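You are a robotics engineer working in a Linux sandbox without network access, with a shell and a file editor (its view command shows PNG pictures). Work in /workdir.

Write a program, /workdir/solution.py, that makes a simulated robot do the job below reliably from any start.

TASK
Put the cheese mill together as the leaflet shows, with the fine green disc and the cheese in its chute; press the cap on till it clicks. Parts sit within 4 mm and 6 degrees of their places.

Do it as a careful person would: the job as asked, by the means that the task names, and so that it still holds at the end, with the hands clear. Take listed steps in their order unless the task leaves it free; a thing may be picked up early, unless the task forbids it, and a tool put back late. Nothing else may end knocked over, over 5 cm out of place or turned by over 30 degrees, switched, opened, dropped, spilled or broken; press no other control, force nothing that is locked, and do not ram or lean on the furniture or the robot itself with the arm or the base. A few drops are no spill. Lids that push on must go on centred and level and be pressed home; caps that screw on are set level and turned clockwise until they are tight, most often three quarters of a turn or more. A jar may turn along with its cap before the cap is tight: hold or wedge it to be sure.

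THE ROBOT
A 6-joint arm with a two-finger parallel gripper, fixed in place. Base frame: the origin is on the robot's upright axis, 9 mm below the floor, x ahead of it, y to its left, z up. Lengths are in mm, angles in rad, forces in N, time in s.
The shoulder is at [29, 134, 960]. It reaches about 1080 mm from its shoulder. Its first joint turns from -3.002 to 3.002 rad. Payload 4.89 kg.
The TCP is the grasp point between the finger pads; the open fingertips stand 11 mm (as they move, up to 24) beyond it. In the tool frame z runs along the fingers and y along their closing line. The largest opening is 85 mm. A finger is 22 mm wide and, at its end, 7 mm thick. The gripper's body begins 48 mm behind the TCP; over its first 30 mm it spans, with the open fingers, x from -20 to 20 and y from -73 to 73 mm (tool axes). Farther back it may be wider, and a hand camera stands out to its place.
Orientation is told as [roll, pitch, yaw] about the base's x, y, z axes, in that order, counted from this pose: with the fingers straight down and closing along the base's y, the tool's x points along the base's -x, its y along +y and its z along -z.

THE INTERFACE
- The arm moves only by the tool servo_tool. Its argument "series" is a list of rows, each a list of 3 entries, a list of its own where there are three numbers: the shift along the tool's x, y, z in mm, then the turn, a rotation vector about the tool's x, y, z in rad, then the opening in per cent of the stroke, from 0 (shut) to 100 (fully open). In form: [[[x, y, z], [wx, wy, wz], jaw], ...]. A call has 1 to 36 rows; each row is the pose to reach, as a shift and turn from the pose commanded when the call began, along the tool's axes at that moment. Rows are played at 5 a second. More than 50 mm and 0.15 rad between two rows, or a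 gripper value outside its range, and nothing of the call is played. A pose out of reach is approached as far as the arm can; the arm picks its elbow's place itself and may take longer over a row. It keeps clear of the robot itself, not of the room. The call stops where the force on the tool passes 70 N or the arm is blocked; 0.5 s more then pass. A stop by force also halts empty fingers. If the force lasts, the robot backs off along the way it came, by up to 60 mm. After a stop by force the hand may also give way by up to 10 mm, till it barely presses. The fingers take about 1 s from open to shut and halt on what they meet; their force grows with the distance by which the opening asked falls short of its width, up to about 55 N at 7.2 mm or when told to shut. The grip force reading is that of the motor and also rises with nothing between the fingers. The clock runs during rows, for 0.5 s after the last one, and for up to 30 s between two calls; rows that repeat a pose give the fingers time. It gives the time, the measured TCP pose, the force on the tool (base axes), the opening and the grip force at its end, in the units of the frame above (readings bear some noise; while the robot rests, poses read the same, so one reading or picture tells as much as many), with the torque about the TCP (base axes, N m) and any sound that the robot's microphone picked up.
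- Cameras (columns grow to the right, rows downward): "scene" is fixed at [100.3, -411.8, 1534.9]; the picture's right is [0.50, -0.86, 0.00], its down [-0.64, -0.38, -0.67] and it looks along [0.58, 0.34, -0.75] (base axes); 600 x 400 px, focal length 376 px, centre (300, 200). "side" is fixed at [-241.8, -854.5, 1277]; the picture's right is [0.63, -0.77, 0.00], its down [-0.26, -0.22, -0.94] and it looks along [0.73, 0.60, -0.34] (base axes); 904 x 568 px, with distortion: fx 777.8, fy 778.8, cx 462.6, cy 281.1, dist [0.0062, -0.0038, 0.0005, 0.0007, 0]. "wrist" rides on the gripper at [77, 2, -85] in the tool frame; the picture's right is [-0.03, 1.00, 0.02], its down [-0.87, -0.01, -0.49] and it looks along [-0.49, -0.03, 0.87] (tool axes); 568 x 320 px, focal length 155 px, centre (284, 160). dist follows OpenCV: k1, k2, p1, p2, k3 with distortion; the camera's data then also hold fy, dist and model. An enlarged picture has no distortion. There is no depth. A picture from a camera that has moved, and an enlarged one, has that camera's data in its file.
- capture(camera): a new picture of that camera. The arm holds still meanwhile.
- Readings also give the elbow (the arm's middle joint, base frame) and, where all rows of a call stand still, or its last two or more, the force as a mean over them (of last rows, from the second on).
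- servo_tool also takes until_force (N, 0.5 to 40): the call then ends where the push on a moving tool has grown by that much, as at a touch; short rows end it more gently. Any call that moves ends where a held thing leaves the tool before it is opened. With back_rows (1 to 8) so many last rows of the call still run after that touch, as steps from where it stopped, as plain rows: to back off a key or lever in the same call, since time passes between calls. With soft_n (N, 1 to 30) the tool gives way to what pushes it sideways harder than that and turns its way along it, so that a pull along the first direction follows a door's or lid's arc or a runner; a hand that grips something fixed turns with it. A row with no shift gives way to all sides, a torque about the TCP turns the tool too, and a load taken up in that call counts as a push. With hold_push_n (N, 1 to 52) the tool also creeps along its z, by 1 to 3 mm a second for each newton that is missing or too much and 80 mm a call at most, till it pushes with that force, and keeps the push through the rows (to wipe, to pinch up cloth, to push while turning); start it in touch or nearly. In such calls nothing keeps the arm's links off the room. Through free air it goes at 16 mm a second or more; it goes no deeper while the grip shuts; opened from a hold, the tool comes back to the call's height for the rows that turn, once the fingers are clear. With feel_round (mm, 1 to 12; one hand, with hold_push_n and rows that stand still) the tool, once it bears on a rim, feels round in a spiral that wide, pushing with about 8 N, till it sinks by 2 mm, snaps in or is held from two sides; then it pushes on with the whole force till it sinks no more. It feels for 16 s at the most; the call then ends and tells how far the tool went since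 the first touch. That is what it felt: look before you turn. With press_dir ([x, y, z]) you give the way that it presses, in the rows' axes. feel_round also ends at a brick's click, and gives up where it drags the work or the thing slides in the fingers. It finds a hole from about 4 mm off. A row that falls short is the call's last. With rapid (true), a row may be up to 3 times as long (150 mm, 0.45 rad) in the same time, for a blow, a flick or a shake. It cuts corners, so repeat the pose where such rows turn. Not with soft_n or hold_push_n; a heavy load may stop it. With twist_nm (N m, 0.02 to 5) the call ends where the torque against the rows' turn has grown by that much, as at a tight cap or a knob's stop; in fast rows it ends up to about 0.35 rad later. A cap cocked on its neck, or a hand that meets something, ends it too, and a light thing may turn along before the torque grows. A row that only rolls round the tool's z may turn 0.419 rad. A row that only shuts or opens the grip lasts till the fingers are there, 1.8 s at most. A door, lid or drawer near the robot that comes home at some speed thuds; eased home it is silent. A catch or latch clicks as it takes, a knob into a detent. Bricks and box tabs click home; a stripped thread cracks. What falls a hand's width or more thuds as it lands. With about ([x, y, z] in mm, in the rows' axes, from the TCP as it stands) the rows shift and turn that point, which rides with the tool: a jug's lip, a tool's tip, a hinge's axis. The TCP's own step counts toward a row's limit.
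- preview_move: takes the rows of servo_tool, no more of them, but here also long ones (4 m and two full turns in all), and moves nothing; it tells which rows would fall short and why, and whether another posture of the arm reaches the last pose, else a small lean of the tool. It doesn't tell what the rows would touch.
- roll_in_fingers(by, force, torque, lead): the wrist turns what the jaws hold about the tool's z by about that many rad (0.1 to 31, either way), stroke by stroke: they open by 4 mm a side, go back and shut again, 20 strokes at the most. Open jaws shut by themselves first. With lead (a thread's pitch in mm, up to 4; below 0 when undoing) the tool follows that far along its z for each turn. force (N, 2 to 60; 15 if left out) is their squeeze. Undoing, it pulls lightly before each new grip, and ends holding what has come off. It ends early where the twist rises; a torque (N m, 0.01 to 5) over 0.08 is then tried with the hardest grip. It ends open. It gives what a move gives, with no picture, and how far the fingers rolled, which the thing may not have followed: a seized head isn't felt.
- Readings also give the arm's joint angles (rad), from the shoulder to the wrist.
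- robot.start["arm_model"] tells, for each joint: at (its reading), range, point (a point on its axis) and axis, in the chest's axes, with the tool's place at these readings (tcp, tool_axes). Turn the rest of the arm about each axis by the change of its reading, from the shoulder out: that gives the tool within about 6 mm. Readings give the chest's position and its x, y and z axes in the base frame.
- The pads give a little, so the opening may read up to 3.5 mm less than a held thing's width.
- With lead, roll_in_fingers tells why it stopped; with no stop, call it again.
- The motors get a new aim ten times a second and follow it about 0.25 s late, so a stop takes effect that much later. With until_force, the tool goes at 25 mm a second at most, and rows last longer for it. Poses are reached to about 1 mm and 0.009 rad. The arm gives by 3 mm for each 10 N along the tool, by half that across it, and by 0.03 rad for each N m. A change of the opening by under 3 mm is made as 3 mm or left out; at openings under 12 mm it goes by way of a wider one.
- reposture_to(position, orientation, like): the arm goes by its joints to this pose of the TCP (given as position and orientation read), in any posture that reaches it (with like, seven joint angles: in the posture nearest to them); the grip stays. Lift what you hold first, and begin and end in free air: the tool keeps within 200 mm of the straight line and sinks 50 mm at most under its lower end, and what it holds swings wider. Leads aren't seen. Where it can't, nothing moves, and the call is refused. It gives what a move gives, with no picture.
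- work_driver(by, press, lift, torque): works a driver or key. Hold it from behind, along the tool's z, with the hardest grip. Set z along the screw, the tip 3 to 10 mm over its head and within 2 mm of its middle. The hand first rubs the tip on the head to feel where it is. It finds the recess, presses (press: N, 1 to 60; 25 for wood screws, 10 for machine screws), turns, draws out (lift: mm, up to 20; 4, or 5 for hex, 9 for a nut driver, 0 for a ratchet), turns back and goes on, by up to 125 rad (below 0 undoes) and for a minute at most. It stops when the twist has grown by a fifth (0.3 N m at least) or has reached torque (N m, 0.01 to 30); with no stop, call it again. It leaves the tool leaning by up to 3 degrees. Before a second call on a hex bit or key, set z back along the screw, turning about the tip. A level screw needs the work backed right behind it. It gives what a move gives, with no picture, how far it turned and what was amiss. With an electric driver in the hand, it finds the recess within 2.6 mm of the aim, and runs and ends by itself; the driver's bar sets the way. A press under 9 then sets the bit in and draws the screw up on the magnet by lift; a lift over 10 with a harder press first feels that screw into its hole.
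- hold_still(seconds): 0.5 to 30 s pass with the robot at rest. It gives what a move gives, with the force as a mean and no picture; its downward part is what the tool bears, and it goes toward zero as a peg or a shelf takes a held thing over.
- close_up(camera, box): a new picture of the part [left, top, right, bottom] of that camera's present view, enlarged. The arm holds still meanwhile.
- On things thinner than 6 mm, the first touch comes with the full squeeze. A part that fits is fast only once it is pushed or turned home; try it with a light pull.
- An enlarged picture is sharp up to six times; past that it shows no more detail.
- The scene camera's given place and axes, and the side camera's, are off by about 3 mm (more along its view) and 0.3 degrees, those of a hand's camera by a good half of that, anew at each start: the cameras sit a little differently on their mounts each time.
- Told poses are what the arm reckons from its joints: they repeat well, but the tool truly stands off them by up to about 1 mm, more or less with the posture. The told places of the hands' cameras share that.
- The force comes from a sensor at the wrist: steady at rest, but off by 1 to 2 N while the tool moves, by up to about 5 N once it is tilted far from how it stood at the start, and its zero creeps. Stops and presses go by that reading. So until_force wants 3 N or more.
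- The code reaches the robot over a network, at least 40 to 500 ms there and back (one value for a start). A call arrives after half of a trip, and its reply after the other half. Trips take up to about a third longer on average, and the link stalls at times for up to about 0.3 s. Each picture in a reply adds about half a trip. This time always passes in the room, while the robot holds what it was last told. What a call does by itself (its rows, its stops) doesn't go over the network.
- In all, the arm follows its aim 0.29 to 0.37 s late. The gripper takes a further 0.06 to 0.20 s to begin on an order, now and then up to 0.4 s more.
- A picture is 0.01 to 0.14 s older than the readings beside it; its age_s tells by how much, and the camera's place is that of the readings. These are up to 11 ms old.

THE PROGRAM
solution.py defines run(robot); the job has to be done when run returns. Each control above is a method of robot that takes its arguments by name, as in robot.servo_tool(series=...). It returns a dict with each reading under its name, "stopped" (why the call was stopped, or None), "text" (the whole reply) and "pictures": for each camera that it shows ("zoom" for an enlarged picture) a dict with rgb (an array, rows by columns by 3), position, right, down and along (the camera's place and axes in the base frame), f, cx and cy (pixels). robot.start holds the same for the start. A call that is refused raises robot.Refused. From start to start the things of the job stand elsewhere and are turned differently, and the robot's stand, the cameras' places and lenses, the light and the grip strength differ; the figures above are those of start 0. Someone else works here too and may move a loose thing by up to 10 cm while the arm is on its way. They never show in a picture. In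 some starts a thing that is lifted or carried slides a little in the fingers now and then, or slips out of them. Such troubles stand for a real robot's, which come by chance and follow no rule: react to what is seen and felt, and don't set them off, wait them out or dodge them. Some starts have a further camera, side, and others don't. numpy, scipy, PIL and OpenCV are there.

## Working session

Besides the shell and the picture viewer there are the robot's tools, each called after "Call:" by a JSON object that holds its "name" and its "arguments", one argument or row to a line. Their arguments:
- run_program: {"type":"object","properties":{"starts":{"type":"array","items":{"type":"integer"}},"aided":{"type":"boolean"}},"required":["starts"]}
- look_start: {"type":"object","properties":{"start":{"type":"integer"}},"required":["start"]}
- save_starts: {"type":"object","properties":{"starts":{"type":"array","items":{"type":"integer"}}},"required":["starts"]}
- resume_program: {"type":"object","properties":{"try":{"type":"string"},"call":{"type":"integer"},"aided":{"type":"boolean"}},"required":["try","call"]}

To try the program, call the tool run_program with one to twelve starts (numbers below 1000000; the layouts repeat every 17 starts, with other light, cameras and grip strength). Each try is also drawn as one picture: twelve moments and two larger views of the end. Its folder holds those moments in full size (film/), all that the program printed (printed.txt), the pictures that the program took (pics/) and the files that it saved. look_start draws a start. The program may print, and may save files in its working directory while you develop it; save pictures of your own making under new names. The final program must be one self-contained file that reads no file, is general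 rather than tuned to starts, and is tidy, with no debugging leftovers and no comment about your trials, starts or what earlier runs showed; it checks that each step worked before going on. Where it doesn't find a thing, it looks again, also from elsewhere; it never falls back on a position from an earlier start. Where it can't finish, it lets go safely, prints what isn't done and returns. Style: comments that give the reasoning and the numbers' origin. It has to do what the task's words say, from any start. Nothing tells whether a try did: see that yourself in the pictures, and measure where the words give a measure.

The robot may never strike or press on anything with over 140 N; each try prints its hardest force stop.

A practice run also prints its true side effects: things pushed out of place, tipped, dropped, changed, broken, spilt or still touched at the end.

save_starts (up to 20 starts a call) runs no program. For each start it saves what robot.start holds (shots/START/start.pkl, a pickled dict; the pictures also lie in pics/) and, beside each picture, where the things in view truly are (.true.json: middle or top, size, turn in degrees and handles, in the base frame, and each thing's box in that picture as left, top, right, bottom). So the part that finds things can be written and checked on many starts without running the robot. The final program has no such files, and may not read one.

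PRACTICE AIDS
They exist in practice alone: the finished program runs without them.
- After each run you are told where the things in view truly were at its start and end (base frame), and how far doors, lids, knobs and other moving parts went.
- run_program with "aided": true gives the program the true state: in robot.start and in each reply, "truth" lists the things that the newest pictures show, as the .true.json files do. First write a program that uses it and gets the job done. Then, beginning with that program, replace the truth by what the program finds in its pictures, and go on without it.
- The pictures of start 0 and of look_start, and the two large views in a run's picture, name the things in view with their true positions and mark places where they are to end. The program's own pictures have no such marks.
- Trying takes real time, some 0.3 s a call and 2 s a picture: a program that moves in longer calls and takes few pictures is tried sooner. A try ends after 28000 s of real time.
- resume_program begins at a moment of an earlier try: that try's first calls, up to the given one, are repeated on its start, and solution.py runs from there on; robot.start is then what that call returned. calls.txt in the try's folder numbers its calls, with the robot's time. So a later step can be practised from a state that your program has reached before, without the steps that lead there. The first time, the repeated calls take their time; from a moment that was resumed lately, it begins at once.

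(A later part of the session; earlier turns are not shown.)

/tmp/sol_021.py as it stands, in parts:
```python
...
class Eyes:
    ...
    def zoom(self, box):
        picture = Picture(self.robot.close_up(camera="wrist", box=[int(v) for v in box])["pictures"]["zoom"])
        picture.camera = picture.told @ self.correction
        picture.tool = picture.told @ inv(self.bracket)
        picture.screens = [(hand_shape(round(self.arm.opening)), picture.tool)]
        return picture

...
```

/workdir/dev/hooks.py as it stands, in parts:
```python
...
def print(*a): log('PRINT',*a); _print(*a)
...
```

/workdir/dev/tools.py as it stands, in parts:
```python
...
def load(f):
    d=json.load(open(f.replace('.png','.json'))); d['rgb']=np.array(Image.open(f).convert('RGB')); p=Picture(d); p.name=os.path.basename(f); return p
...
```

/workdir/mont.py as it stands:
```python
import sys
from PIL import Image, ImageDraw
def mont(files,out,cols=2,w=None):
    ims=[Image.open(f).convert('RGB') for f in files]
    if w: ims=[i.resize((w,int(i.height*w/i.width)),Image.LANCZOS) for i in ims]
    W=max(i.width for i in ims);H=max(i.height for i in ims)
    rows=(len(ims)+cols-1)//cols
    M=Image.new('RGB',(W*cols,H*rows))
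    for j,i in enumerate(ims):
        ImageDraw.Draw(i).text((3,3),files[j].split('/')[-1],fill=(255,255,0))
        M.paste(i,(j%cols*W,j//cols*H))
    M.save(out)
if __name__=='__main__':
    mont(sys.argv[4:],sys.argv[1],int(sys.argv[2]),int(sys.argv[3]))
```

Call:
{"name": "run_program", "arguments": {
  "starts": [102,103,104,105,106,107,108,109,110,111,112,113]
}}

```text
start 102: the program ran to its end; ended at 1282 s after 556 calls; force stops 0; side effects: none; picture: runs/022_start102/film.png
truly, at the start (base frame, mm): cheese mill base middle [682.0, -121.0, 768.0], turned -119.0 degrees; mill leg middle [783.0, 249.0, 812.0], turned 174.0 degrees; mill leg middle [817.0, 215.0, 812.0], turned -95.0 degrees; mill leg middle [850.0, 181.0, 812.0], turned 127.0 degrees; catch cup middle [499.0, -175.0, 773.0], turned -124.0 degrees; mill housing middle [830.0, -3.0, 760.0], turned 68.0 degrees; mill spindle middle [884.0, 146.0, 809.0], turned 166.0 degrees; fine shredding disc middle [430.0, -290.0, 758.0], turned -105.0 degrees; mill lid middle [722.0, 132.0, 767.0], turned 138.0 degrees; cheese cube middle [642.0, -426.0, 760.0], turned 2.0 degrees; cheese pusher middle [886.0, -197.0, 767.0], turned -167.0 degrees; mill crank middle [943.0, 86.0, 814.0], turned -46.0 degrees; spindle cap middle [659.0, -476.0, 757.0], turned 63.0 degrees; coarse shredding disc middle [659.0, -285.0, 758.0], turned -132.0 degrees; idler roller middle [358.0, -514.0, 782.0], turned 156.0 degrees; drive roller middle [296.0, -497.0, 782.0], turned 156.0 degrees
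truly, at the end (base frame, mm): cheese mill base middle [682.0, -121.0, 768.0], turned -119.0 degrees; mill leg middle [743.0, -155.0, 828.0], turned 116.0 degrees; mill leg middle [679.0, -51.0, 828.0], turned -123.0 degrees; mill leg middle [620.0, -154.0, 828.0], turned 8.0 degrees; catch cup middle [682.0, -120.0, 793.0], turned -123.0 degrees; mill housing middle [693.0, -127.0, 865.0], turned -119.0 degrees; mill spindle middle [682.0, -122.0, 904.0], turned 138.0 degrees; fine shredding disc middle [682.0, -122.0, 879.0], turned -73.0 degrees; mill lid middle [692.0, -127.0, 894.0], turned -119.0 degrees; cheese cube middle [653.0, -107.0, 883.0], turned 62.0 degrees; cheese pusher middle [653.0, -106.0, 912.0], turned 151.0 degrees; mill crank middle [668.0, -145.0, 931.0], turned -119.0 degrees; spindle cap middle [682.0, -122.0, 957.0], turned 78.0 degrees; coarse shredding disc middle [659.0, -285.0, 758.0], turned -132.0 degrees
The cheese mill is put together, and its cap has clicked.

start 103: the program ran to its end; ended at 1231 s after 546 calls; force stops 0; side effects: none; picture: runs/022_start103/film.png
truly, at the start (base frame, mm): cheese mill base middle [624.0, -304.0, 762.0], turned -140.0 degrees; mill leg middle [819.0, -36.0, 807.0], turned 103.0 degrees; mill leg middle [852.0, -71.0, 807.0], turned 17.0 degrees; mill leg middle [885.0, -106.0, 807.0], turned 131.0 degrees; catch cup middle [387.0, -238.0, 767.0], turned -131.0 degrees; mill housing middle [685.0, -77.0, 754.0], turned -166.0 degrees; mill spindle middle [918.0, -141.0, 803.0], turned -131.0 degrees; fine shredding disc middle [301.0, -361.0, 752.0], turned 141.0 degrees; mill lid middle [802.0, -220.0, 761.0], turned -124.0 degrees; cheese cube middle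 [362.0, -471.0, 754.0], turned 80.0 degrees; cheese pusher middle [451.0, -358.0, 761.0], turned 125.0 degrees; mill crank middle [976.0, -204.0, 808.0], turned -47.0 degrees; spindle cap middle [436.0, -594.0, 752.0], turned -48.0 degrees; cheese mill leaflet middle [832.0, -461.0, 874.0], turned -143.0 degrees; coarse shredding disc middle [530.0, -483.0, 752.0], turned -176.0 degrees; parts block middle [888.0, -109.0, 769.0], turned -47.0 degrees
truly, at the end (base frame, mm): cheese mill base middle [624.0, -304.0, 762.0], turned -140.0 degrees; mill leg middle [669.0, -358.0, 823.0], turned 70.0 degrees; mill leg middle [646.0, -237.0, 823.0], turned -18.0 degrees; mill leg middle [555.0, -314.0, 823.0], turned 82.0 degrees; catch cup middle [625.0, -304.0, 787.0], turned -121.0 degrees; mill housing middle [632.0, -313.0, 859.0], turned -140.0 degrees; mill spindle middle [625.0, -304.0, 898.0], turned 165.0 degrees; fine shredding disc middle [625.0, -304.0, 873.0], turned 179.0 degrees; mill lid middle [632.0, -312.0, 888.0], turned -140.0 degrees; cheese cube middle [604.0, -278.0, 877.0], turned 130.0 degrees; cheese pusher middle [603.0, -278.0, 906.0], turned 135.0 degrees; mill crank middle [604.0, -322.0, 925.0], turned -139.0 degrees; spindle cap middle [625.0, -304.0, 951.0], turned -7.0 degrees; cheese mill leaflet middle [832.0, -461.0, 874.0], turned -143.0 degrees; coarse shredding disc middle [530.0, -483.0, 752.0], turned -176.0 degrees
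The cheese mill is put together, and its cap has clicked.

start 104: the program ran to its end; ended at 1190 s after 563 calls; force stops 0; side effects: none; picture: runs/022_start104/film.png
truly, at the start (base frame, mm): cheese mill base middle [602.0, -359.0, 751.0], turned -127.0 degrees; mill leg middle [820.0, -84.0, 796.0], turned -2.0 degrees; mill leg middle [853.0, -119.0, 796.0], turned 81.0 degrees; mill leg middle [885.0, -155.0, 796.0], turned -167.0 degrees; catch cup middle [431.0, -356.0, 757.0], turned -163.0 degrees; mill housing middle [847.0, -328.0, 743.0], turned -135.0 degrees; mill spindle middle [918.0, -190.0, 792.0], turned -76.0 degrees; fine shredding disc middle [312.0, -400.0, 741.0], turned 32.0 degrees; mill lid middle [706.0, -187.0, 750.0], turned -151.0 degrees; cheese cube middle [409.0, -526.0, 743.0], turned 52.0 degrees; cheese pusher middle [635.0, -508.0, 750.0], turned -148.0 degrees; mill crank middle [975.0, -253.0, 797.0], turned -48.0 degrees; spindle cap middle [703.0, -547.0, 741.0], turned -158.0 degrees; coarse shredding disc middle [525.0, -520.0, 741.0], turned -118.0 degrees
truly, at the end (base frame, mm): cheese mill base middle [602.0, -359.0, 751.0], turned -127.0 degrees; mill leg middle [657.0, -402.0, 812.0], turned -22.0 degrees; mill leg middle [608.0, -290.0, 812.0], turned 62.0 degrees; mill leg middle [537.0, -384.0, 812.0], turned 141.0 degrees; catch cup middle [602.0, -360.0, 777.0], turned -139.0 degrees; mill housing middle [612.0, -367.0, 848.0], turned -127.0 degrees; mill spindle middle [602.0, -361.0, 887.0], turned -127.0 degrees; fine shredding disc middle [602.0, -361.0, 862.0], turned 56.0 degrees; mill lid middle [611.0, -367.0, 877.0], turned -127.0 degrees; cheese cube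 middle [577.0, -340.0, 866.0], turned 54.0 degrees; cheese pusher middle [576.0, -341.0, 895.0], turned 143.0 degrees; mill crank middle [585.0, -382.0, 915.0], turned -127.0 degrees; spindle cap middle [602.0, -361.0, 940.0], turned -165.0 degrees; coarse shredding disc middle [525.0, -520.0, 741.0], turned -118.0 degrees
The cheese mill is put together, and its cap has clicked.

start 105: the program ran to its end; ended at 1210 s after 561 calls; force stops 0; side effects: none; picture: runs/022_start105/film.png
truly, at the start (base frame, mm): cheese mill base middle [662.0, -141.0, 768.0], turned -135.0 degrees; mill leg middle [770.0, 162.0, 812.0], turned -129.0 degrees; mill leg middle [811.0, 137.0, 812.0], turned 101.0 degrees; mill leg middle [852.0, 113.0, 812.0], turned 55.0 degrees; catch cup middle [531.0, -215.0, 773.0], turned -110.0 degrees; mill housing middle [652.0, 86.0, 760.0], turned -14.0 degrees; mill spindle middle [893.0, 88.0, 809.0], turned -68.0 degrees; fine shredding disc middle [446.0, -317.0, 758.0], turned 154.0 degrees; mill lid middle [875.0, -25.0, 767.0], turned -15.0 degrees; cheese cube middle [626.0, -260.0, 760.0], turned -149.0 degrees; cheese pusher middle [761.0, -453.0, 767.0], turned -28.0 degrees; mill crank middle [966.0, 44.0, 814.0], turned -31.0 degrees; spindle cap middle [861.0, -147.0, 757.0], turned 106.0 degrees
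truly, at the end (base frame, mm): cheese mill base middle [662.0, -141.0, 768.0], turned -135.0 degrees; mill leg middle [711.0, -191.0, 828.0], turned -157.0 degrees; mill leg middle [678.0, -73.0, 828.0], turned 86.0 degrees; mill leg middle [594.0, -157.0, 828.0], turned 25.0 degrees; catch cup middle [662.0, -142.0, 793.0], turned -94.0 degrees; mill housing middle [671.0, -150.0, 865.0], turned -135.0 degrees; mill spindle middle [663.0, -141.0, 904.0], turned -98.0 degrees; fine shredding disc middle [663.0, -142.0, 879.0], turned 178.0 degrees; mill lid middle [671.0, -149.0, 894.0], turned -135.0 degrees; cheese cube middle [641.0, -118.0, 883.0], turned 135.0 degrees; cheese pusher middle [640.0, -118.0, 912.0], turned -46.0 degrees; mill crank middle [643.0, -161.0, 931.0], turned -135.0 degrees; spindle cap middle [663.0, -141.0, 957.0], turned 90.0 degrees; coarse shredding disc middle [654.0, -344.0, 758.0], turned -172.0 degrees
The cheese mill is put together, and its cap has clicked.

start 106: the program ran to its end; ended at 1099 s after 566 calls; force stops 0; side effects: none; picture: runs/022_start106/film.png
truly, at the start (base frame, mm): cheese mill base middle [678.0, 17.0, 765.0], turned -139.0 degrees; mill leg middle [805.0, 328.0, 809.0], turned -145.0 degrees; mill leg middle [843.0, 299.0, 809.0], turned 176.0 degrees; mill leg middle [882.0, 271.0, 809.0], turned 84.0 degrees; catch cup middle [558.0, -89.0, 770.0], turned -133.0 degrees; mill housing middle [916.0, 101.0, 757.0], turned -107.0 degrees; mill spindle middle [921.0, 243.0, 806.0], turned 35.0 degrees; fine shredding disc middle [485.0, -181.0, 755.0], turned -102.0 degrees; mill lid middle [740.0, 182.0, 764.0], turned -129.0 degrees; cheese cube middle [675.0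, -278.0, 757.0], turned -93.0 degrees; cheese pusher middle [830.0, -60.0, 764.0], turned -94.0 degrees; mill crank middle [989.0, 192.0, 811.0], turned -36.0 degrees; spindle cap middle [624.0, -130.0, 754.0], turned -6.0 degrees; idler roller middle [416.0, -416.0, 777.0], turned 166.0 degrees; coarse shredding disc middle [753.0, -171.0, 755.0], turned -134.0 degrees; drive roller middle [357.0, -410.0, 777.0], turned 166.0 degrees
truly, at the end (base frame, mm): cheese mill base middle [678.0, 17.0, 765.0], turned -139.0 degrees; mill leg middle [724.0, -36.0, 825.0], turned -143.0 degrees; mill leg middle [698.0, 84.0, 825.0], turned 178.0 degrees; mill leg middle [609.0, 5.0, 825.0], turned 72.0 degrees; catch cup middle [678.0, 17.0, 790.0], turned -121.0 degrees; mill housing middle [687.0, 8.0, 862.0], turned -139.0 degrees; mill spindle middle [679.0, 16.0, 901.0], turned 22.0 degrees; fine shredding disc middle [680.0, 16.0, 876.0], turned -62.0 degrees; mill lid middle [687.0, 7.0, 891.0], turned -139.0 degrees; cheese cube middle [659.0, 41.0, 879.0], turned -139.0 degrees; cheese pusher middle [658.0, 41.0, 908.0], turned -49.0 degrees; mill crank middle [659.0, -2.0, 928.0], turned -139.0 degrees; spindle cap middle [679.0, 16.0, 954.0], turned 20.0 degrees; coarse shredding disc middle [753.0, -171.0, 755.0], turned -134.0 degrees
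The cheese mill is put together, and its cap has clicked.

start 107: the program ran to its end; ended at 1142 s after 565 calls; force stops 0; side effects: none; picture: runs/022_start107/film.png
truly, at the start (base frame, mm): cheese mill base middle [594.0, -183.0, 750.0], turned -132.0 degrees; mill leg middle [727.0, 160.0, 794.0], turned 2.0 degrees; mill leg middle [770.0, 138.0, 794.0], turned 57.0 degrees; mill leg middle [813.0, 117.0, 794.0], turned 125.0 degrees; catch cup middle [424.0, -219.0, 755.0], turned -109.0 degrees; mill housing middle [645.0, 40.0, 742.0], turned -132.0 degrees; mill spindle middle [856.0, 95.0, 791.0], turned 71.0 degrees; fine shredding disc middle [362.0, -330.0, 740.0], turned 67.0 degrees; mill lid middle [789.0, -35.0, 749.0], turned -113.0 degrees; cheese cube middle [699.0, -286.0, 742.0], turned 140.0 degrees; cheese pusher middle [475.0, -380.0, 749.0], turned 90.0 degrees; mill crank middle [932.0, 56.0, 796.0], turned -27.0 degrees; spindle cap middle [458.0, -449.0, 739.0], turned -89.0 degrees; parts block middle [817.0, 115.0, 757.0], turned -27.0 degrees; coarse shredding disc middle [668.0, -398.0, 740.0], turned -147.0 degrees
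truly, at the end (base frame, mm): cheese mill base middle [594.0, -183.0, 750.0], turned -132.0 degrees; mill leg middle [646.0, -229.0, 810.0], turned -43.0 degrees; mill leg middle [605.0, -114.0, 810.0], turned 12.0 degrees; mill leg middle [527.0, -203.0, 810.0], turned 65.0 degrees; catch cup middle [593.0, -182.0, 775.0], turned -90.0 degrees; mill housing middle [603.0, -191.0, 846.0], turned -132.0 degrees; mill spindle middle [594.0, -184.0, 885.0], turned 25.0 degrees; fine shredding disc middle [595.0, -184.0, 860.0], turned 100.0 degrees; mill lid middle [602.0, -192.0, 875.0], turned -132.0 degrees; cheese cube middle [570.0, -164.0, 864.0], turned 49.0 degrees; cheese pusher middle [569.0, -163.0, 893.0], turned 138.0 degrees; mill crank middle [576.0, -204.0, 913.0], turned -132.0 degrees; spindle cap middle [594.0, -184.0, 939.0], turned -55.0 degrees
The cheese mill is put together, and its cap has clicked.

start 108: the program ran to its end; ended at 1201 s after 569 calls; force stops 0; side effects: none; picture: runs/022_start108/film.png
truly, at the start (base frame, mm): cheese mill base middle [469.0, -322.0, 769.0], turned -158.0 degrees; mill leg middle [671.0, -49.0, 813.0], turned -102.0 degrees; mill leg middle [700.0, -88.0, 813.0], turned -20.0 degrees; mill leg middle [728.0, -127.0, 813.0], turned -50.0 degrees; catch cup middle [314.0, -303.0, 774.0], turned -142.0 degrees; mill housing middle [669.0, -276.0, 761.0], turned -128.0 degrees; mill spindle middle [756.0, -165.0, 810.0], turned -68.0 degrees; fine shredding disc middle [184.0, -339.0, 759.0], turned -160.0 degrees; mill lid middle [580.0, -139.0, 768.0], turned -127.0 degrees; cheese cube middle [365.0, -222.0, 761.0], turned -109.0 degrees; cheese pusher middle [341.0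, -394.0, 768.0], turned 123.0 degrees; mill crank middle [806.0, -234.0, 815.0], turned -54.0 degrees; spindle cap middle [315.0, -587.0, 758.0], turned -48.0 degrees; parts block middle [730.0, -130.0, 776.0], turned -54.0 degrees; cheese mill leaflet middle [625.0, -550.0, 885.0], turned -143.0 degrees; coarse shredding disc middle [394.0, -509.0, 759.0], turned 169.0 degrees
truly, at the end (base frame, mm): cheese mill base middle [469.0, -322.0, 769.0], turned -158.0 degrees; mill leg middle [494.0, -387.0, 829.0], turned -132.0 degrees; mill leg middle [510.0, -266.0, 829.0], turned -33.0 degrees; mill leg middle [400.0, -310.0, 829.0], turned -80.0 degrees; catch cup middle [469.0, -323.0, 794.0], turned -121.0 degrees; mill housing middle [473.0, -334.0, 866.0], turned -158.0 degrees; mill spindle middle [468.0, -323.0, 905.0], turned -98.0 degrees; fine shredding disc middle [469.0, -324.0, 880.0], turned -121.0 degrees; mill lid middle [473.0, -334.0, 895.0], turned -158.0 degrees; cheese cube middle [455.0, -292.0, 884.0], turned -158.0 degrees; cheese pusher middle [455.0, -294.0, 913.0], turned 112.0 degrees; mill crank middle [443.0, -334.0, 932.0], turned -158.0 degrees; spindle cap middle [468.0, -323.0, 958.0], turned -27.0 degrees; cheese mill leaflet middle [625.0, -550.0, 885.0], turned -143.0 degrees; coarse shredding disc middle [394.0, -509.0, 759.0], turned 169.0 degrees
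The cheese mill is put together, and its cap has clicked.

start 109: the program ran to its end; ended at 1353 s after 595 calls; force stops 0; side effects: none; picture: runs/022_start109/film.png
truly, at the start (base frame, mm): cheese mill base middle [485.0, -345.0, 757.0], turned -140.0 degrees; mill leg middle [700.0, -64.0, 801.0], turned -145.0 degrees; mill leg middle [724.0, -105.0, 801.0], turned 173.0 degrees; mill leg middle [747.0, -147.0, 801.0], turned -47.0 degrees; catch cup middle [267.0, -313.0, 762.0], turned -167.0 degrees; mill housing middle [591.0, -118.0, 749.0], turned 94.0 degrees; mill spindle middle [771.0, -189.0, 798.0], turned 129.0 degrees; fine shredding disc middle [189.0, -397.0, 747.0], turned -163.0 degrees; mill lid middle [676.0, -325.0, 756.0], turned -138.0 degrees; cheese cube middle [215.0, -516.0, 749.0], turned 39.0 degrees; cheese pusher middle [399.0, -209.0, 756.0], turned -67.0 degrees; mill crank middle [813.0, -263.0, 803.0], turned -61.0 degrees; spindle cap middle [517.0, -189.0, 746.0], turned 18.0 degrees; feed hopper middle [169.0, -683.0, 756.0], turned 161.0 degrees; scraper strip middle [46.0, -591.0, 760.0], turned -155.0 degrees; scraper strip middle [29.0, -554.0, 760.0], turned -155.0 degrees
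truly, at the end (base frame, mm): cheese mill base middle [485.0, -345.0, 757.0], turned -140.0 degrees; mill leg middle [530.0, -399.0, 817.0], turned -166.0 degrees; mill leg middle [506.0, -278.0, 817.0], turned 154.0 degrees; mill leg middle [415.0, -355.0, 817.0], turned -81.0 degrees; catch cup middle [485.0, -345.0, 782.0], turned -142.0 degrees; mill housing middle [493.0, -354.0, 853.0], turned -140.0 degrees; mill spindle middle [485.0, -346.0, 892.0], turned 110.0 degrees; fine shredding disc middle [485.0, -346.0, 867.0], turned -117.0 degrees; mill lid middle [492.0, -354.0, 882.0], turned -140.0 degrees; cheese cube middle [463.0, -322.0, 871.0], turned 41.0 degrees; cheese pusher middle [464.0, -320.0, 900.0], turned -50.0 degrees; mill crank middle [464.0, -363.0, 920.0], turned -140.0 degrees; spindle cap middle [485.0, -346.0, 946.0], turned 12.0 degrees; cheese mill leaflet middle [525.0, -644.0, 875.0], turned -148.0 degrees; coarse shredding disc middle [405.0, -499.0, 747.0], turned 178.0 degrees
The cheese mill is put together, and its cap has clicked.

start 110: the program ran to its end; ended at 1269 s after 539 calls; force stops 0; side effects: none; picture: runs/022_start110/film.png
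truly, at the start (base frame, mm): cheese mill base middle [470.0, -387.0, 767.0], turned -151.0 degrees; mill leg middle [733.0, -194.0, 811.0], turned -128.0 degrees; mill leg middle [752.0, -239.0, 811.0], turned -73.0 degrees; mill leg middle [770.0, -283.0, 811.0], turned -126.0 degrees; catch cup middle [308.0, -395.0, 772.0], turned -149.0 degrees; mill housing middle [709.0, -383.0, 759.0], turned -143.0 degrees; mill spindle middle [789.0, -328.0, 808.0], turned -133.0 degrees; fine shredding disc middle [199.0, -457.0, 757.0], turned -153.0 degrees; mill lid middle [613.0, -251.0, 766.0], turned -162.0 degrees; cheese cube middle [351.0, -731.0, 759.0], turned 45.0 degrees; cheese pusher middle [404.0, -255.0, 766.0], turned -125.0 degrees; mill crank middle [821.0, -406.0, 813.0], turned -68.0 degrees; spindle cap middle [313.0, -312.0, 756.0], turned -77.0 degrees; drive roller middle [20.0, -525.0, 779.0], turned 116.0 degrees; idler roller middle [55.0, -575.0, 779.0], turned 116.0 degrees; coarse shredding disc middle [448.0, -606.0, 757.0], turned -89.0 degrees
truly, at the end (base frame, mm): cheese mill base middle [470.0, -387.0, 767.0], turned -151.0 degrees; mill leg middle [504.0, -448.0, 827.0], turned -152.0 degrees; mill leg middle [504.0, -325.0, 827.0], turned -81.0 degrees; mill leg middle [400.0, -382.0, 827.0], turned -149.0 degrees; catch cup middle [470.0, -387.0, 792.0], turned -134.0 degrees; mill housing middle [476.0, -397.0, 863.0], turned -151.0 degrees; mill spindle middle [471.0, -387.0, 902.0], turned -159.0 degrees; fine shredding disc middle [471.0, -387.0, 877.0], turned -128.0 degrees; mill lid middle [476.0, -397.0, 892.0], turned -151.0 degrees; cheese cube middle [454.0, -359.0, 881.0], turned 27.0 degrees; cheese pusher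 middle [454.0, -358.0, 910.0], turned -151.0 degrees; mill crank middle [447.0, -400.0, 930.0], turned -151.0 degrees; spindle cap middle [471.0, -387.0, 956.0], turned -63.0 degrees
The cheese mill is put together, and its cap has clicked.

start 111: the program ran to its end; ended at 1109 s after 552 calls; force stops 0; side effects: none; picture: runs/022_start111/film.png
truly, at the start (base frame, mm): cheese mill base middle [581.0, -531.0, 757.0], turned 142.0 degrees; mill leg middle [731.0, -193.0, 802.0], turned 12.0 degrees; mill leg middle [765.0, -227.0, 802.0], turned 34.0 degrees; mill leg middle [800.0, -260.0, 802.0], turned -171.0 degrees; catch cup middle [751.0, -413.0, 762.0], turned -21.0 degrees; mill housing middle [568.0, -324.0, 749.0], turned -62.0 degrees; mill spindle middle [834.0, -294.0, 798.0], turned -88.0 degrees; fine shredding disc middle [235.0, -525.0, 747.0], turned -66.0 degrees; mill lid middle [429.0, -412.0, 756.0], turned -144.0 degrees; cheese cube middle [366.0, -708.0, 749.0], turned 93.0 degrees; cheese pusher middle [265.0, -626.0, 756.0], turned -124.0 degrees; mill crank middle [895.0, -353.0, 803.0], turned -45.0 degrees; spindle cap middle [333.0, -624.0, 747.0], turned 84.0 degrees; parts block middle [803.0, -263.0, 764.0], turned -44.0 degrees
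truly, at the end (base frame, mm): cheese mill base middle [581.0, -531.0, 757.0], turned 142.0 degrees; mill leg middle [537.0, -585.0, 818.0], turned -27.0 degrees; mill leg middle [650.0, -538.0, 818.0], turned 10.0 degrees; mill leg middle [557.0, -465.0, 818.0], turned 150.0 degrees; catch cup middle [581.0, -531.0, 782.0], turned -28.0 degrees; mill housing middle [574.0, -540.0, 854.0], turned 141.0 degrees; mill spindle middle [581.0, -531.0, 893.0], turned -140.0 degrees; fine shredding disc middle [581.0, -531.0, 868.0], turned -30.0 degrees; mill lid middle [573.0, -541.0, 883.0], turned 142.0 degrees; cheese cube middle [602.0, -507.0, 872.0], turned 48.0 degrees; cheese pusher middle [600.0, -506.0, 901.0], turned -128.0 degrees; mill crank middle [559.0, -514.0, 920.0], turned 143.0 degrees; spindle cap middle [581.0, -531.0, 946.0], turned 106.0 degrees; cheese mill leaflet middle [696.0, -764.0, 881.0], turned -152.0 degrees; coarse shredding disc middle [455.0, -667.0, 747.0], turned -152.0 degrees
The cheese mill is put together, and its cap has clicked.

start 112: the program ran to its end; ended at 1165 s after 570 calls; force stops 0; side effects: none; picture: runs/022_start112/film.png
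truly, at the start (base frame, mm): cheese mill base middle [585.0, -119.0, 757.0], turned -131.0 degrees; mill leg middle [684.0, 187.0, 802.0], turned 38.0 degrees; mill leg middle [726.0, 164.0, 802.0], turned 127.0 degrees; mill leg middle [767.0, 140.0, 802.0], turned -95.0 degrees; catch cup middle [441.0, -191.0, 763.0], turned -122.0 degrees; mill housing middle [376.0, -301.0, 749.0], turned -124.0 degrees; mill spindle middle [809.0, 116.0, 798.0], turned 60.0 degrees; fine shredding disc middle [645.0, 85.0, 747.0], turned -146.0 degrees; mill lid middle [775.0, -45.0, 756.0], turned -145.0 degrees; cheese cube middle [618.0, -423.0, 749.0], turned -97.0 degrees; cheese pusher middle [722.0, -182.0, 756.0], turned 138.0 degrees; mill crank middle [883.0, 73.0, 803.0], turned -30.0 degrees; spindle cap middle [515.0, -250.0, 747.0], turned -78.0 degrees; parts block middle [771.0, 138.0, 764.0], turned -30.0 degrees
truly, at the end (base frame, mm): cheese mill base middle [585.0, -119.0, 757.0], turned -130.0 degrees; mill leg middle [639.0, -165.0, 818.0], turned 12.0 degrees; mill leg middle [595.0, -50.0, 818.0], turned 102.0 degrees; mill leg middle [519.0, -141.0, 818.0], turned -136.0 degrees; catch cup middle [586.0, -119.0, 783.0], turned -86.0 degrees; mill housing middle [595.0, -126.0, 854.0], turned -130.0 degrees; mill spindle middle [586.0, -119.0, 893.0], turned 36.0 degrees; fine shredding disc middle [586.0, -119.0, 868.0], turned -174.0 degrees; mill lid middle [595.0, -127.0, 883.0], turned -131.0 degrees; cheese cube middle [561.0, -99.0, 872.0], turned -131.0 degrees; cheese pusher middle [561.0, -97.0, 901.0], turned 49.0 degrees; mill crank middle [569.0, -140.0, 921.0], turned -130.0 degrees; spindle cap middle [586.0, -119.0, 946.0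], turned -58.0 degrees
Setback: the cup is not where it was.
The cheese mill is put together, and its cap has clicked.

start 113: the program ran to its end; ended at 1373 s after 613 calls; force stops 0; side effects: none; picture: runs/022_start113/film.png
truly, at the start (base frame, mm): cheese mill base middle [625.0, 72.0, 758.0], turned -106.0 degrees; mill leg middle [685.0, 420.0, 803.0], turned -160.0 degrees; mill leg middle [727.0, 397.0, 803.0], turned -107.0 degrees; mill leg middle [770.0, 374.0, 803.0], turned -4.0 degrees; catch cup middle [491.0, 2.0, 763.0], turned -122.0 degrees; mill housing middle [798.0, 224.0, 750.0], turned -31.0 degrees; mill spindle middle [812.0, 352.0, 799.0], turned -66.0 degrees; fine shredding disc middle [426.0, -110.0, 748.0], turned -123.0 degrees; mill lid middle [636.0, 277.0, 757.0], turned -135.0 degrees; cheese cube middle [533.0, -246.0, 750.0], turned -154.0 degrees; cheese pusher middle [514.0, -156.0, 757.0], turned -145.0 degrees; mill crank middle [887.0, 311.0, 804.0], turned -29.0 degrees; spindle cap middle [774.0, -11.0, 748.0], turned -163.0 degrees; scraper strip middle [407.0, -349.0, 764.0], turned -117.0 degrees; scraper strip middle [366.0, -328.0, 764.0], turned -117.0 degrees; idler roller middle [318.0, -297.0, 774.0], turned 153.0 degrees
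truly, at the end (base frame, mm): cheese mill base middle [625.0, 72.0, 758.0], turned -106.0 degrees; mill leg middle [693.0, 53.0, 819.0], turned 93.0 degrees; mill leg middle [606.0, 139.0, 819.0], turned -124.0 degrees; mill leg middle [574.0, 25.0, 819.0], turned -36.0 degrees; catch cup middle [626.0, 72.0, 783.0], turned -124.0 degrees; mill housing middle [637.0, 69.0, 855.0], turned -106.0 degrees; mill spindle middle [626.0, 72.0, 894.0], turned -99.0 degrees; fine shredding disc middle [626.0, 72.0, 869.0], turned -93.0 degrees; mill lid middle [638.0, 69.0, 884.0], turned -106.0 degrees; cheese cube middle [595.0, 80.0, 873.0], turned -106.0 degrees; cheese pusher middle [595.0, 82.0, 902.0], turned -106.0 degrees; mill crank middle [619.0, 46.0, 922.0], turned -105.0 degrees; spindle cap middle [626.0, 72.0, 947.0], turned -148.0 degrees
Setback: the pusher is not where it was.
The cheese mill is put together, and its cap has clicked.
```

```bash
cd /workdir; ls runs/022_start102 runs/022_start102/film; head -c 600 runs/022_start102/calls.txt; python3 -c "
from PIL import Image; print(Image.open('runs/022_start102/film.png').size)"
```

```text
runs/022_start102:
calls.txt
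film
film.png
pics
printed.txt
solution.py

runs/022_start102/film:
00_0s.png
01_33s.png
02_78s.png
03_144s.png
04_218s.png
05_311s.png
06_434s.png
07_602s.png
08_789s.png
09_974s.png
10_1139s.png
11_1282s.png
1 4.7 s servo_tool
2 6.2 s servo_tool
3 6.5 s close_up
4 9.8 s servo_tool
5 11.3 s servo_tool
6 11.6 s close_up
7 14.9 s servo_tool
8 16.4 s servo_tool
9 16.8 s close_up
10 20.1 s servo_tool
11 21.7 s servo_tool
12 22.0 s close_up
13 27.2 s servo_tool
14 27.6 s close_up
15 32.2 s servo_tool
16 32.5 s close_up
17 35.0 s servo_tool
18 35.2 s close_up
19 39.8 s servo_tool
20 40.1 s close_up
21 42.7 s servo_tool
22 43.0 s close_up
23 44.9 s servo_tool
24 45.2 s close_up
25 49.4 s servo_tool
26 49.8 s close_up
27 52.3 s servo_tool
28 52.7 s close_up
29 55.9 s servo_tool
30 56.2 s close_up
31 65.3 s(1280, 1000)
```

View /workdir/runs/022_start111/film.png

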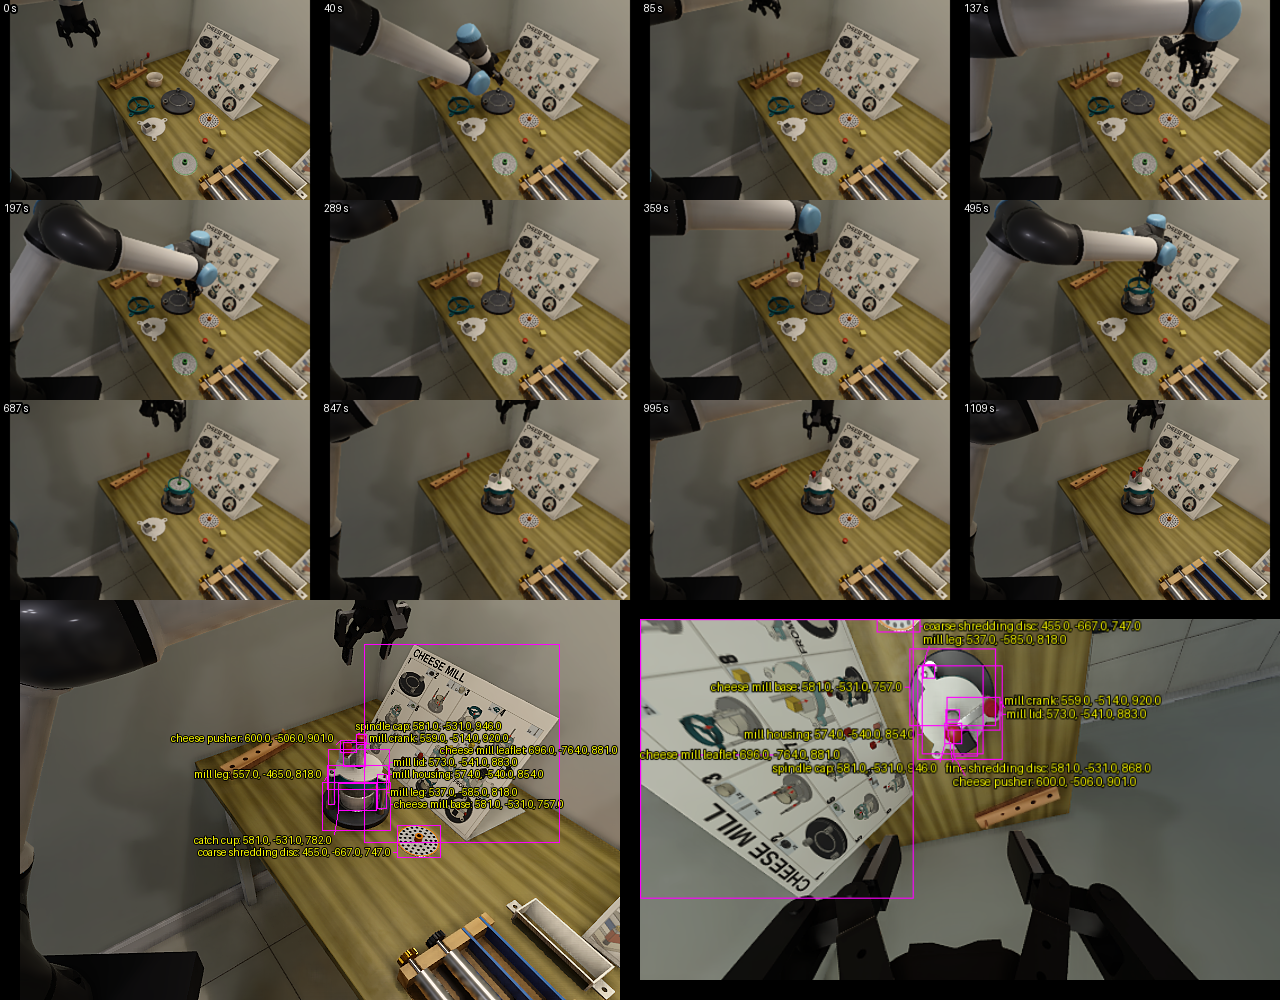

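Call:
{"name": "run_program", "arguments": {
  "starts": [114,115,116,117,118]
}}

```text
start 114: the program ran to its end; ended at 1400 s after 622 calls; force stops 0; side effects: none; picture: runs/023_start114/film.png
truly, at the start (base frame, mm): cheese mill base middle [489.0, -378.0, 764.0], turned -140.0 degrees; mill leg middle [706.0, -94.0, 809.0], turned 56.0 degrees; mill leg middle [733.0, -134.0, 809.0], turned -170.0 degrees; mill leg middle [759.0, -174.0, 809.0], turned 21.0 degrees; catch cup middle [325.0, -392.0, 770.0], turned -158.0 degrees; mill housing middle [639.0, -237.0, 756.0], turned -162.0 degrees; mill spindle middle [786.0, -214.0, 805.0], turned 95.0 degrees; fine shredding disc middle [227.0, -479.0, 754.0], turned -155.0 degrees; mill lid middle [752.0, -358.0, 763.0], turned -133.0 degrees; cheese cube middle [395.0, -472.0, 756.0], turned -23.0 degrees; cheese pusher middle [607.0, -467.0, 763.0], turned -47.0 degrees; mill crank middle [832.0, -285.0, 810.0], turned -57.0 degrees; spindle cap middle [271.0, -565.0, 754.0], turned -53.0 degrees; parts block middle [761.0, -177.0, 771.0], turned -57.0 degrees; coarse shredding disc middle [471.0, -557.0, 754.0], turned -129.0 degrees
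truly, at the end (base frame, mm): cheese mill base middle [489.0, -378.0, 764.0], turned -140.0 degrees; mill leg middle [535.0, -431.0, 825.0], turned -73.0 degrees; mill leg middle [510.0, -311.0, 825.0], turned 152.0 degrees; mill leg middle [420.0, -388.0, 825.0], turned -31.0 degrees; catch cup middle [489.0, -378.0, 790.0], turned -133.0 degrees; mill housing middle [498.0, -387.0, 861.0], turned -139.0 degrees; mill spindle middle [490.0, -378.0, 900.0], turned 42.0 degrees; fine shredding disc middle [490.0, -378.0, 875.0], turned -116.0 degrees; mill lid middle [496.0, -387.0, 890.0], turned -139.0 degrees; cheese cube middle [467.0, -352.0, 879.0], turned -48.0 degrees; cheese pusher middle [467.0, -354.0, 908.0], turned 40.0 degrees; mill crank middle [469.0, -396.0, 928.0], turned -139.0 degrees; spindle cap middle [490.0, -378.0, 953.0], turned -27.0 degrees; coarse shredding disc middle [471.0, -557.0, 754.0], turned -129.0 degrees
The cheese mill is put together, and its cap has clicked.

start 115: the program ran to its end; ended at 1915 s after 764 calls; force stops 0; side effects: none; picture: runs/023_start115/film.png
truly, at the start (base frame, mm): cheese mill base middle [545.0, -108.0, 754.0], turned -138.0 degrees; mill leg middle [778.0, 172.0, 799.0], turned -31.0 degrees; mill leg middle [803.0, 131.0, 799.0], turned 77.0 degrees; mill leg middle [828.0, 90.0, 799.0], turned 120.0 degrees; catch cup middle [379.0, -202.0, 760.0], turned -136.0 degrees; mill housing middle [779.0, -56.0, 746.0], turned -121.0 degrees; mill spindle middle [853.0, 49.0, 795.0], turned -129.0 degrees; fine shredding disc middle [309.0, -304.0, 744.0], turned 30.0 degrees; mill lid middle [660.0, 58.0, 753.0], turned -126.0 degrees; cheese cube middle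 [482.0, -487.0, 746.0], turned 169.0 degrees; cheese pusher middle [467.0, -266.0, 753.0], turned 145.0 degrees; mill crank middle [897.0, -24.0, 800.0], turned -59.0 degrees; spindle cap middle [400.0, -407.0, 744.0], turned 26.0 degrees; coarse shredding disc middle [526.0, -379.0, 744.0], turned -148.0 degrees; drive roller middle [244.0, -416.0, 766.0], turned 87.0 degrees; cheese mill leaflet middle [780.0, -352.0, 861.0], turned -131.0 degrees
truly, at the end (base frame, mm): cheese mill base middle [545.0, -108.0, 754.0], turned -138.0 degrees; mill leg middle [593.0, -160.0, 815.0], turned -79.0 degrees; mill leg middle [564.0, -41.0, 815.0], turned 57.0 degrees; mill leg middle [476.0, -121.0, 815.0], turned 10.0 degrees; catch cup middle [546.0, -109.0, 780.0], turned -110.0 degrees; mill housing middle [554.0, -118.0, 851.0], turned -138.0 degrees; mill spindle middle [546.0, -109.0, 890.0], turned -149.0 degrees; fine shredding disc middle [546.0, -109.0, 865.0], turned 75.0 degrees; mill lid middle [554.0, -118.0, 880.0], turned -138.0 degrees; cheese cube middle [525.0, -85.0, 869.0], turned -137.0 degrees; cheese pusher middle [524.0, -85.0, 898.0], turned 132.0 degrees; mill crank middle [526.0, -127.0, 918.0], turned -138.0 degrees; spindle cap middle [546.0, -109.0, 943.0], turned 23.0 degrees
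Setback: the cheese could not be reached.
The cheese mill is put together, and its cap has clicked.

start 116: the program ran to its end; ended at 1294 s after 583 calls; force stops 0; side effects: none; picture: runs/023_start116/film.png
truly, at the start (base frame, mm): cheese mill base middle [550.0, -258.0, 757.0], turned -137.0 degrees; mill leg middle [781.0, -82.0, 802.0], turned 92.0 degrees; mill leg middle [822.0, -107.0, 802.0], turned -119.0 degrees; mill leg middle [863.0, -132.0, 802.0], turned 81.0 degrees; catch cup middle [398.0, -337.0, 762.0], turned -150.0 degrees; mill housing middle [780.0, -243.0, 749.0], turned -155.0 degrees; mill spindle middle [905.0, -157.0, 798.0], turned 109.0 degrees; fine shredding disc middle [296.0, -411.0, 747.0], turned -123.0 degrees; mill lid middle [674.0, -113.0, 756.0], turned -133.0 degrees; cheese cube middle [568.0, -397.0, 749.0], turned 115.0 degrees; cheese pusher middle [490.0, -559.0, 756.0], turned 161.0 degrees; mill crank middle [977.0, -201.0, 803.0], turned -31.0 degrees; spindle cap middle [448.0, -426.0, 747.0], turned -41.0 degrees; coarse shredding disc middle [520.0, -475.0, 747.0], turned -145.0 degrees; cheese mill leaflet middle [763.0, -530.0, 863.0], turned -147.0 degrees
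truly, at the end (base frame, mm): cheese mill base middle [550.0, -258.0, 757.0], turned -137.0 degrees; mill leg middle [598.0, -309.0, 818.0], turned 61.0 degrees; mill leg middle [568.0, -190.0, 818.0], turned -134.0 degrees; mill leg middle [482.0, -272.0, 818.0], turned 51.0 degrees; catch cup middle [551.0, -259.0, 782.0], turned -138.0 degrees; mill housing middle [559.0, -267.0, 854.0], turned -136.0 degrees; mill spindle middle [551.0, -258.0, 893.0], turned 79.0 degrees; fine shredding disc middle [551.0, -259.0, 868.0], turned -96.0 degrees; mill lid middle [559.0, -267.0, 883.0], turned -136.0 degrees; cheese cube middle [528.0, -233.0, 872.0], turned 43.0 degrees; cheese pusher middle [529.0, -234.0, 901.0], turned 134.0 degrees; mill crank middle [531.0, -277.0, 920.0], turned -136.0 degrees; spindle cap middle [551.0, -258.0, 946.0], turned -28.0 degrees
Setback: the crank is not in the fingers.
The cheese mill is put together, and its cap has clicked.

start 117: the program ran to its end; ended at 1203 s after 550 calls; force stops 0; side effects: none; picture: runs/023_start117/film.png
truly, at the start (base frame, mm): cheese mill base middle [607.0, -168.0, 751.0], turned -136.0 degrees; mill leg middle [750.0, 123.0, 796.0], turned -63.0 degrees; mill leg middle [789.0, 94.0, 796.0], turned 172.0 degrees; mill leg middle [827.0, 66.0, 796.0], turned 111.0 degrees; catch cup middle [428.0, -184.0, 756.0], turned -117.0 degrees; mill housing middle [649.0, 90.0, 743.0], turned -36.0 degrees; mill spindle middle [865.0, 37.0, 792.0], turned -146.0 degrees; fine shredding disc middle [343.0, -323.0, 741.0], turned -53.0 degrees; mill lid middle [782.0, -52.0, 750.0], turned 61.0 degrees; cheese cube middle [517.0, -265.0, 743.0], turned 40.0 degrees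; cheese pusher middle [557.0, -478.0, 750.0], turned 108.0 degrees; mill crank middle [933.0, -14.0, 797.0], turned -37.0 degrees; spindle cap middle [436.0, -348.0, 741.0], turned -120.0 degrees; coarse shredding disc middle [604.0, -386.0, 741.0], turned -100.0 degrees
truly, at the end (base frame, mm): cheese mill base middle [607.0, -168.0, 751.0], turned -136.0 degrees; mill leg middle [655.0, -219.0, 812.0], turned -87.0 degrees; mill leg middle [624.0, -101.0, 812.0], turned 162.0 degrees; mill leg middle [538.0, -183.0, 812.0], turned 87.0 degrees; catch cup middle [607.0, -168.0, 776.0], turned -102.0 degrees; mill housing middle [616.0, -176.0, 848.0], turned -136.0 degrees; mill spindle middle [608.0, -168.0, 887.0], turned -176.0 degrees; fine shredding disc middle [608.0, -168.0, 862.0], turned -18.0 degrees; mill lid middle [616.0, -177.0, 877.0], turned -136.0 degrees; cheese cube middle [585.0, -144.0, 866.0], turned 43.0 degrees; cheese pusher middle [585.0, -145.0, 895.0], turned 134.0 degrees; mill crank middle [588.0, -187.0, 914.0], turned -135.0 degrees; spindle cap middle [608.0, -168.0, 940.0], turned -91.0 degrees
The cheese mill is put together, and its cap has clicked.

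start 118: the program ran to its end; ended at 1321 s after 554 calls; force stops 0; side effects: none; picture: runs/023_start118/film.png
truly, at the start (base frame, mm): cheese mill base middle [641.0, -137.0, 752.0], turned -114.0 degrees; mill leg middle [827.0, 194.0, 797.0], turned -8.0 degrees; mill leg middle [851.0, 153.0, 797.0], turned -1.0 degrees; mill leg middle [875.0, 111.0, 797.0], turned 58.0 degrees; catch cup middle [438.0, -92.0, 757.0], turned -130.0 degrees; mill housing middle [673.0, 122.0, 744.0], turned -138.0 degrees; mill spindle middle [899.0, 70.0, 793.0], turned -85.0 degrees; fine shredding disc middle [355.0, -217.0, 742.0], turned -153.0 degrees; mill lid middle [799.0, 25.0, 751.0], turned -121.0 degrees; cheese cube middle [479.0, -254.0, 744.0], turned -28.0 degrees; cheese pusher middle [546.0, 21.0, 751.0], turned -33.0 degrees; mill crank middle [942.0, -4.0, 798.0], turned -60.0 degrees; spindle cap middle [433.0, -331.0, 742.0], turned -101.0 degrees; scraper strip middle [298.0, -507.0, 757.0], turned -124.0 degrees; feed hopper middle [416.0, -503.0, 750.0], turned -133.0 degrees; scraper strip middle [261.0, -483.0, 757.0], turned -124.0 degrees
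truly, at the end (base frame, mm): cheese mill base middle [641.0, -137.0, 752.0], turned -114.0 degrees; mill leg middle [631.0, -68.0, 813.0], turned -55.0 degrees; mill leg middle [583.0, -177.0, 813.0], turned -54.0 degrees; mill leg middle [704.0, -166.0, 813.0], turned 78.0 degrees; catch cup middle [641.0, -138.0, 777.0], turned -126.0 degrees; mill housing middle [652.0, -142.0, 849.0], turned -114.0 degrees; mill spindle middle [641.0, -138.0, 888.0], turned -107.0 degrees; fine shredding disc middle [641.0, -138.0, 863.0], turned -118.0 degrees; mill lid middle [652.0, -142.0, 878.0], turned -113.0 degrees; cheese cube middle [612.0, -125.0, 867.0], turned -23.0 degrees; cheese pusher middle [611.0, -124.0, 896.0], turned -23.0 degrees; mill crank middle [630.0, -163.0, 916.0], turned -114.0 degrees; spindle cap middle [641.0, -138.0, 941.0], turned -65.0 degrees; cheese mill leaflet middle [914.0, -283.0, 875.0], turned -135.0 degrees; coarse shredding disc middle [553.0, -308.0, 742.0], turned -107.0 degrees
The cheese mill is put together, and its cap has clicked.
```

```bash
cd /workdir; ls runs/023_start115/pics | wc -l; ls runs/023_start115/pics | head -5; cat runs/023_start115/pics/$(ls runs/023_start115/pics | grep zoom.json | head -1); python3 - <<'EOF'
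import json,glob,os
import numpy as np
for d,zmax in (('023_start115',960),('023_start116',1200)):
    out=[]
    for f in sorted(glob.glob(f'/workdir/runs/{d}/pics/*zoom.json')):
        j=json.load(open(f)); p=np.round(j['position']).astype(int)
        if p[2]<zmax: out.append('%s%s'%(os.path.basename(f)[:3],p.tolist()))
    print(d,' '.join(out[-28:]))
EOF
```

```text
490
000_scene.json
000_scene.png
000_side.json
000_side.png
000_wrist.json
{"position": [664.4, 74.9, 1277.8], "right": [0.9962, -0.0307, 0.0807], "down": [-0.0705, -0.8292, 0.5545], "along": [0.0499, -0.5582, -0.8282], "f": 258.4, "cx": 284.8, "cy": 266.5, "age_s": 0.051}023_start115 245[284, -169, 901] 247[286, -169, 902] 252[288, -167, 909] 254[449, -116, 912] 255[449, -116, 912] 282[691, -103, 905] 284[691, -104, 875] 288[690, -103, 882] 326[780, 66, 938] 334[780, 66, 946] 370[289, -234, 905] 372[288, -232, 877] 381[289, -232, 884] 416[561, 128, 903] 418[562, 128, 889] 423[562, 128, 896] 459[332, -334, 904] 664[502, -383, 888] 666[500, -387, 866] 677[500, -392, 872] 709[405, -224, 904] 711[404, -225, 894] 716[404, -223, 901] 750[847, 55, 945] 759[846, 55, 953] 792[334, -371, 904] 794[334, -370, 875] 799[334, -369, 882]
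023_start116 467[453, -282, 1144] 483[418, -536, 908] 485[419, -536, 899] 489[418, -537, 905] 491[474, -183, 1050] 492[474, -183, 1050] 499[569, -154, 1158] 503[453, -282, 1157] 519[868, -141, 948] 521[872, -142, 937] 542[833, -126, 1115] 544[820, -142, 1114] 546[820, -244, 1116] 551[884, -64, 1089] 554[818, -141, 1087] 556[846, -301, 1088] 559[874, -138, 950] 561[875, -139, 938] 569[878, -140, 945] 572[618, -190, 1105] 573[618, -190, 1105] 582[576, -198, 1176] 585[453, -321, 1176] 600[407, -362, 908] 602[407, -362, 881] 607[406, -362, 886] 609[498, -207, 1080] 610[498, -207, 1080]
```

```bash
cd /workdir/runs && ls 023_start115/pics | grep zoom.png | awk -F_ '$1>=440 && $1<=680 {printf $1" "}'; echo; python3 ../mont.py /tmp/m.png 3 520 023_start115/pics/{459,664,677}_zoom.png $(ls 023_start115/pics/*zoom.png | awk -F/ '{n=substr($3,1,3)+0} n>459 && n<500' | sed -n '2p;5p;6p') 023_start116/pics/{521,544,559}_zoom.png
```

```text
442 446 449 453 456 459 464 467 470 473 477 479 481 484 486 488 496 499 501 504 506 508 511 514 516 519 521 523 526 528 531 534 536 538 541 543 545 549 551 553 556 558 560 563 565 568 572 574 576 579 581 583 586 589 591 594 597 600 603 607 609 611 614 617 619 622 624 626 629 631 633 637 640 644 647 650 652 654 657 659 661 664 666 677 679 680 
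```

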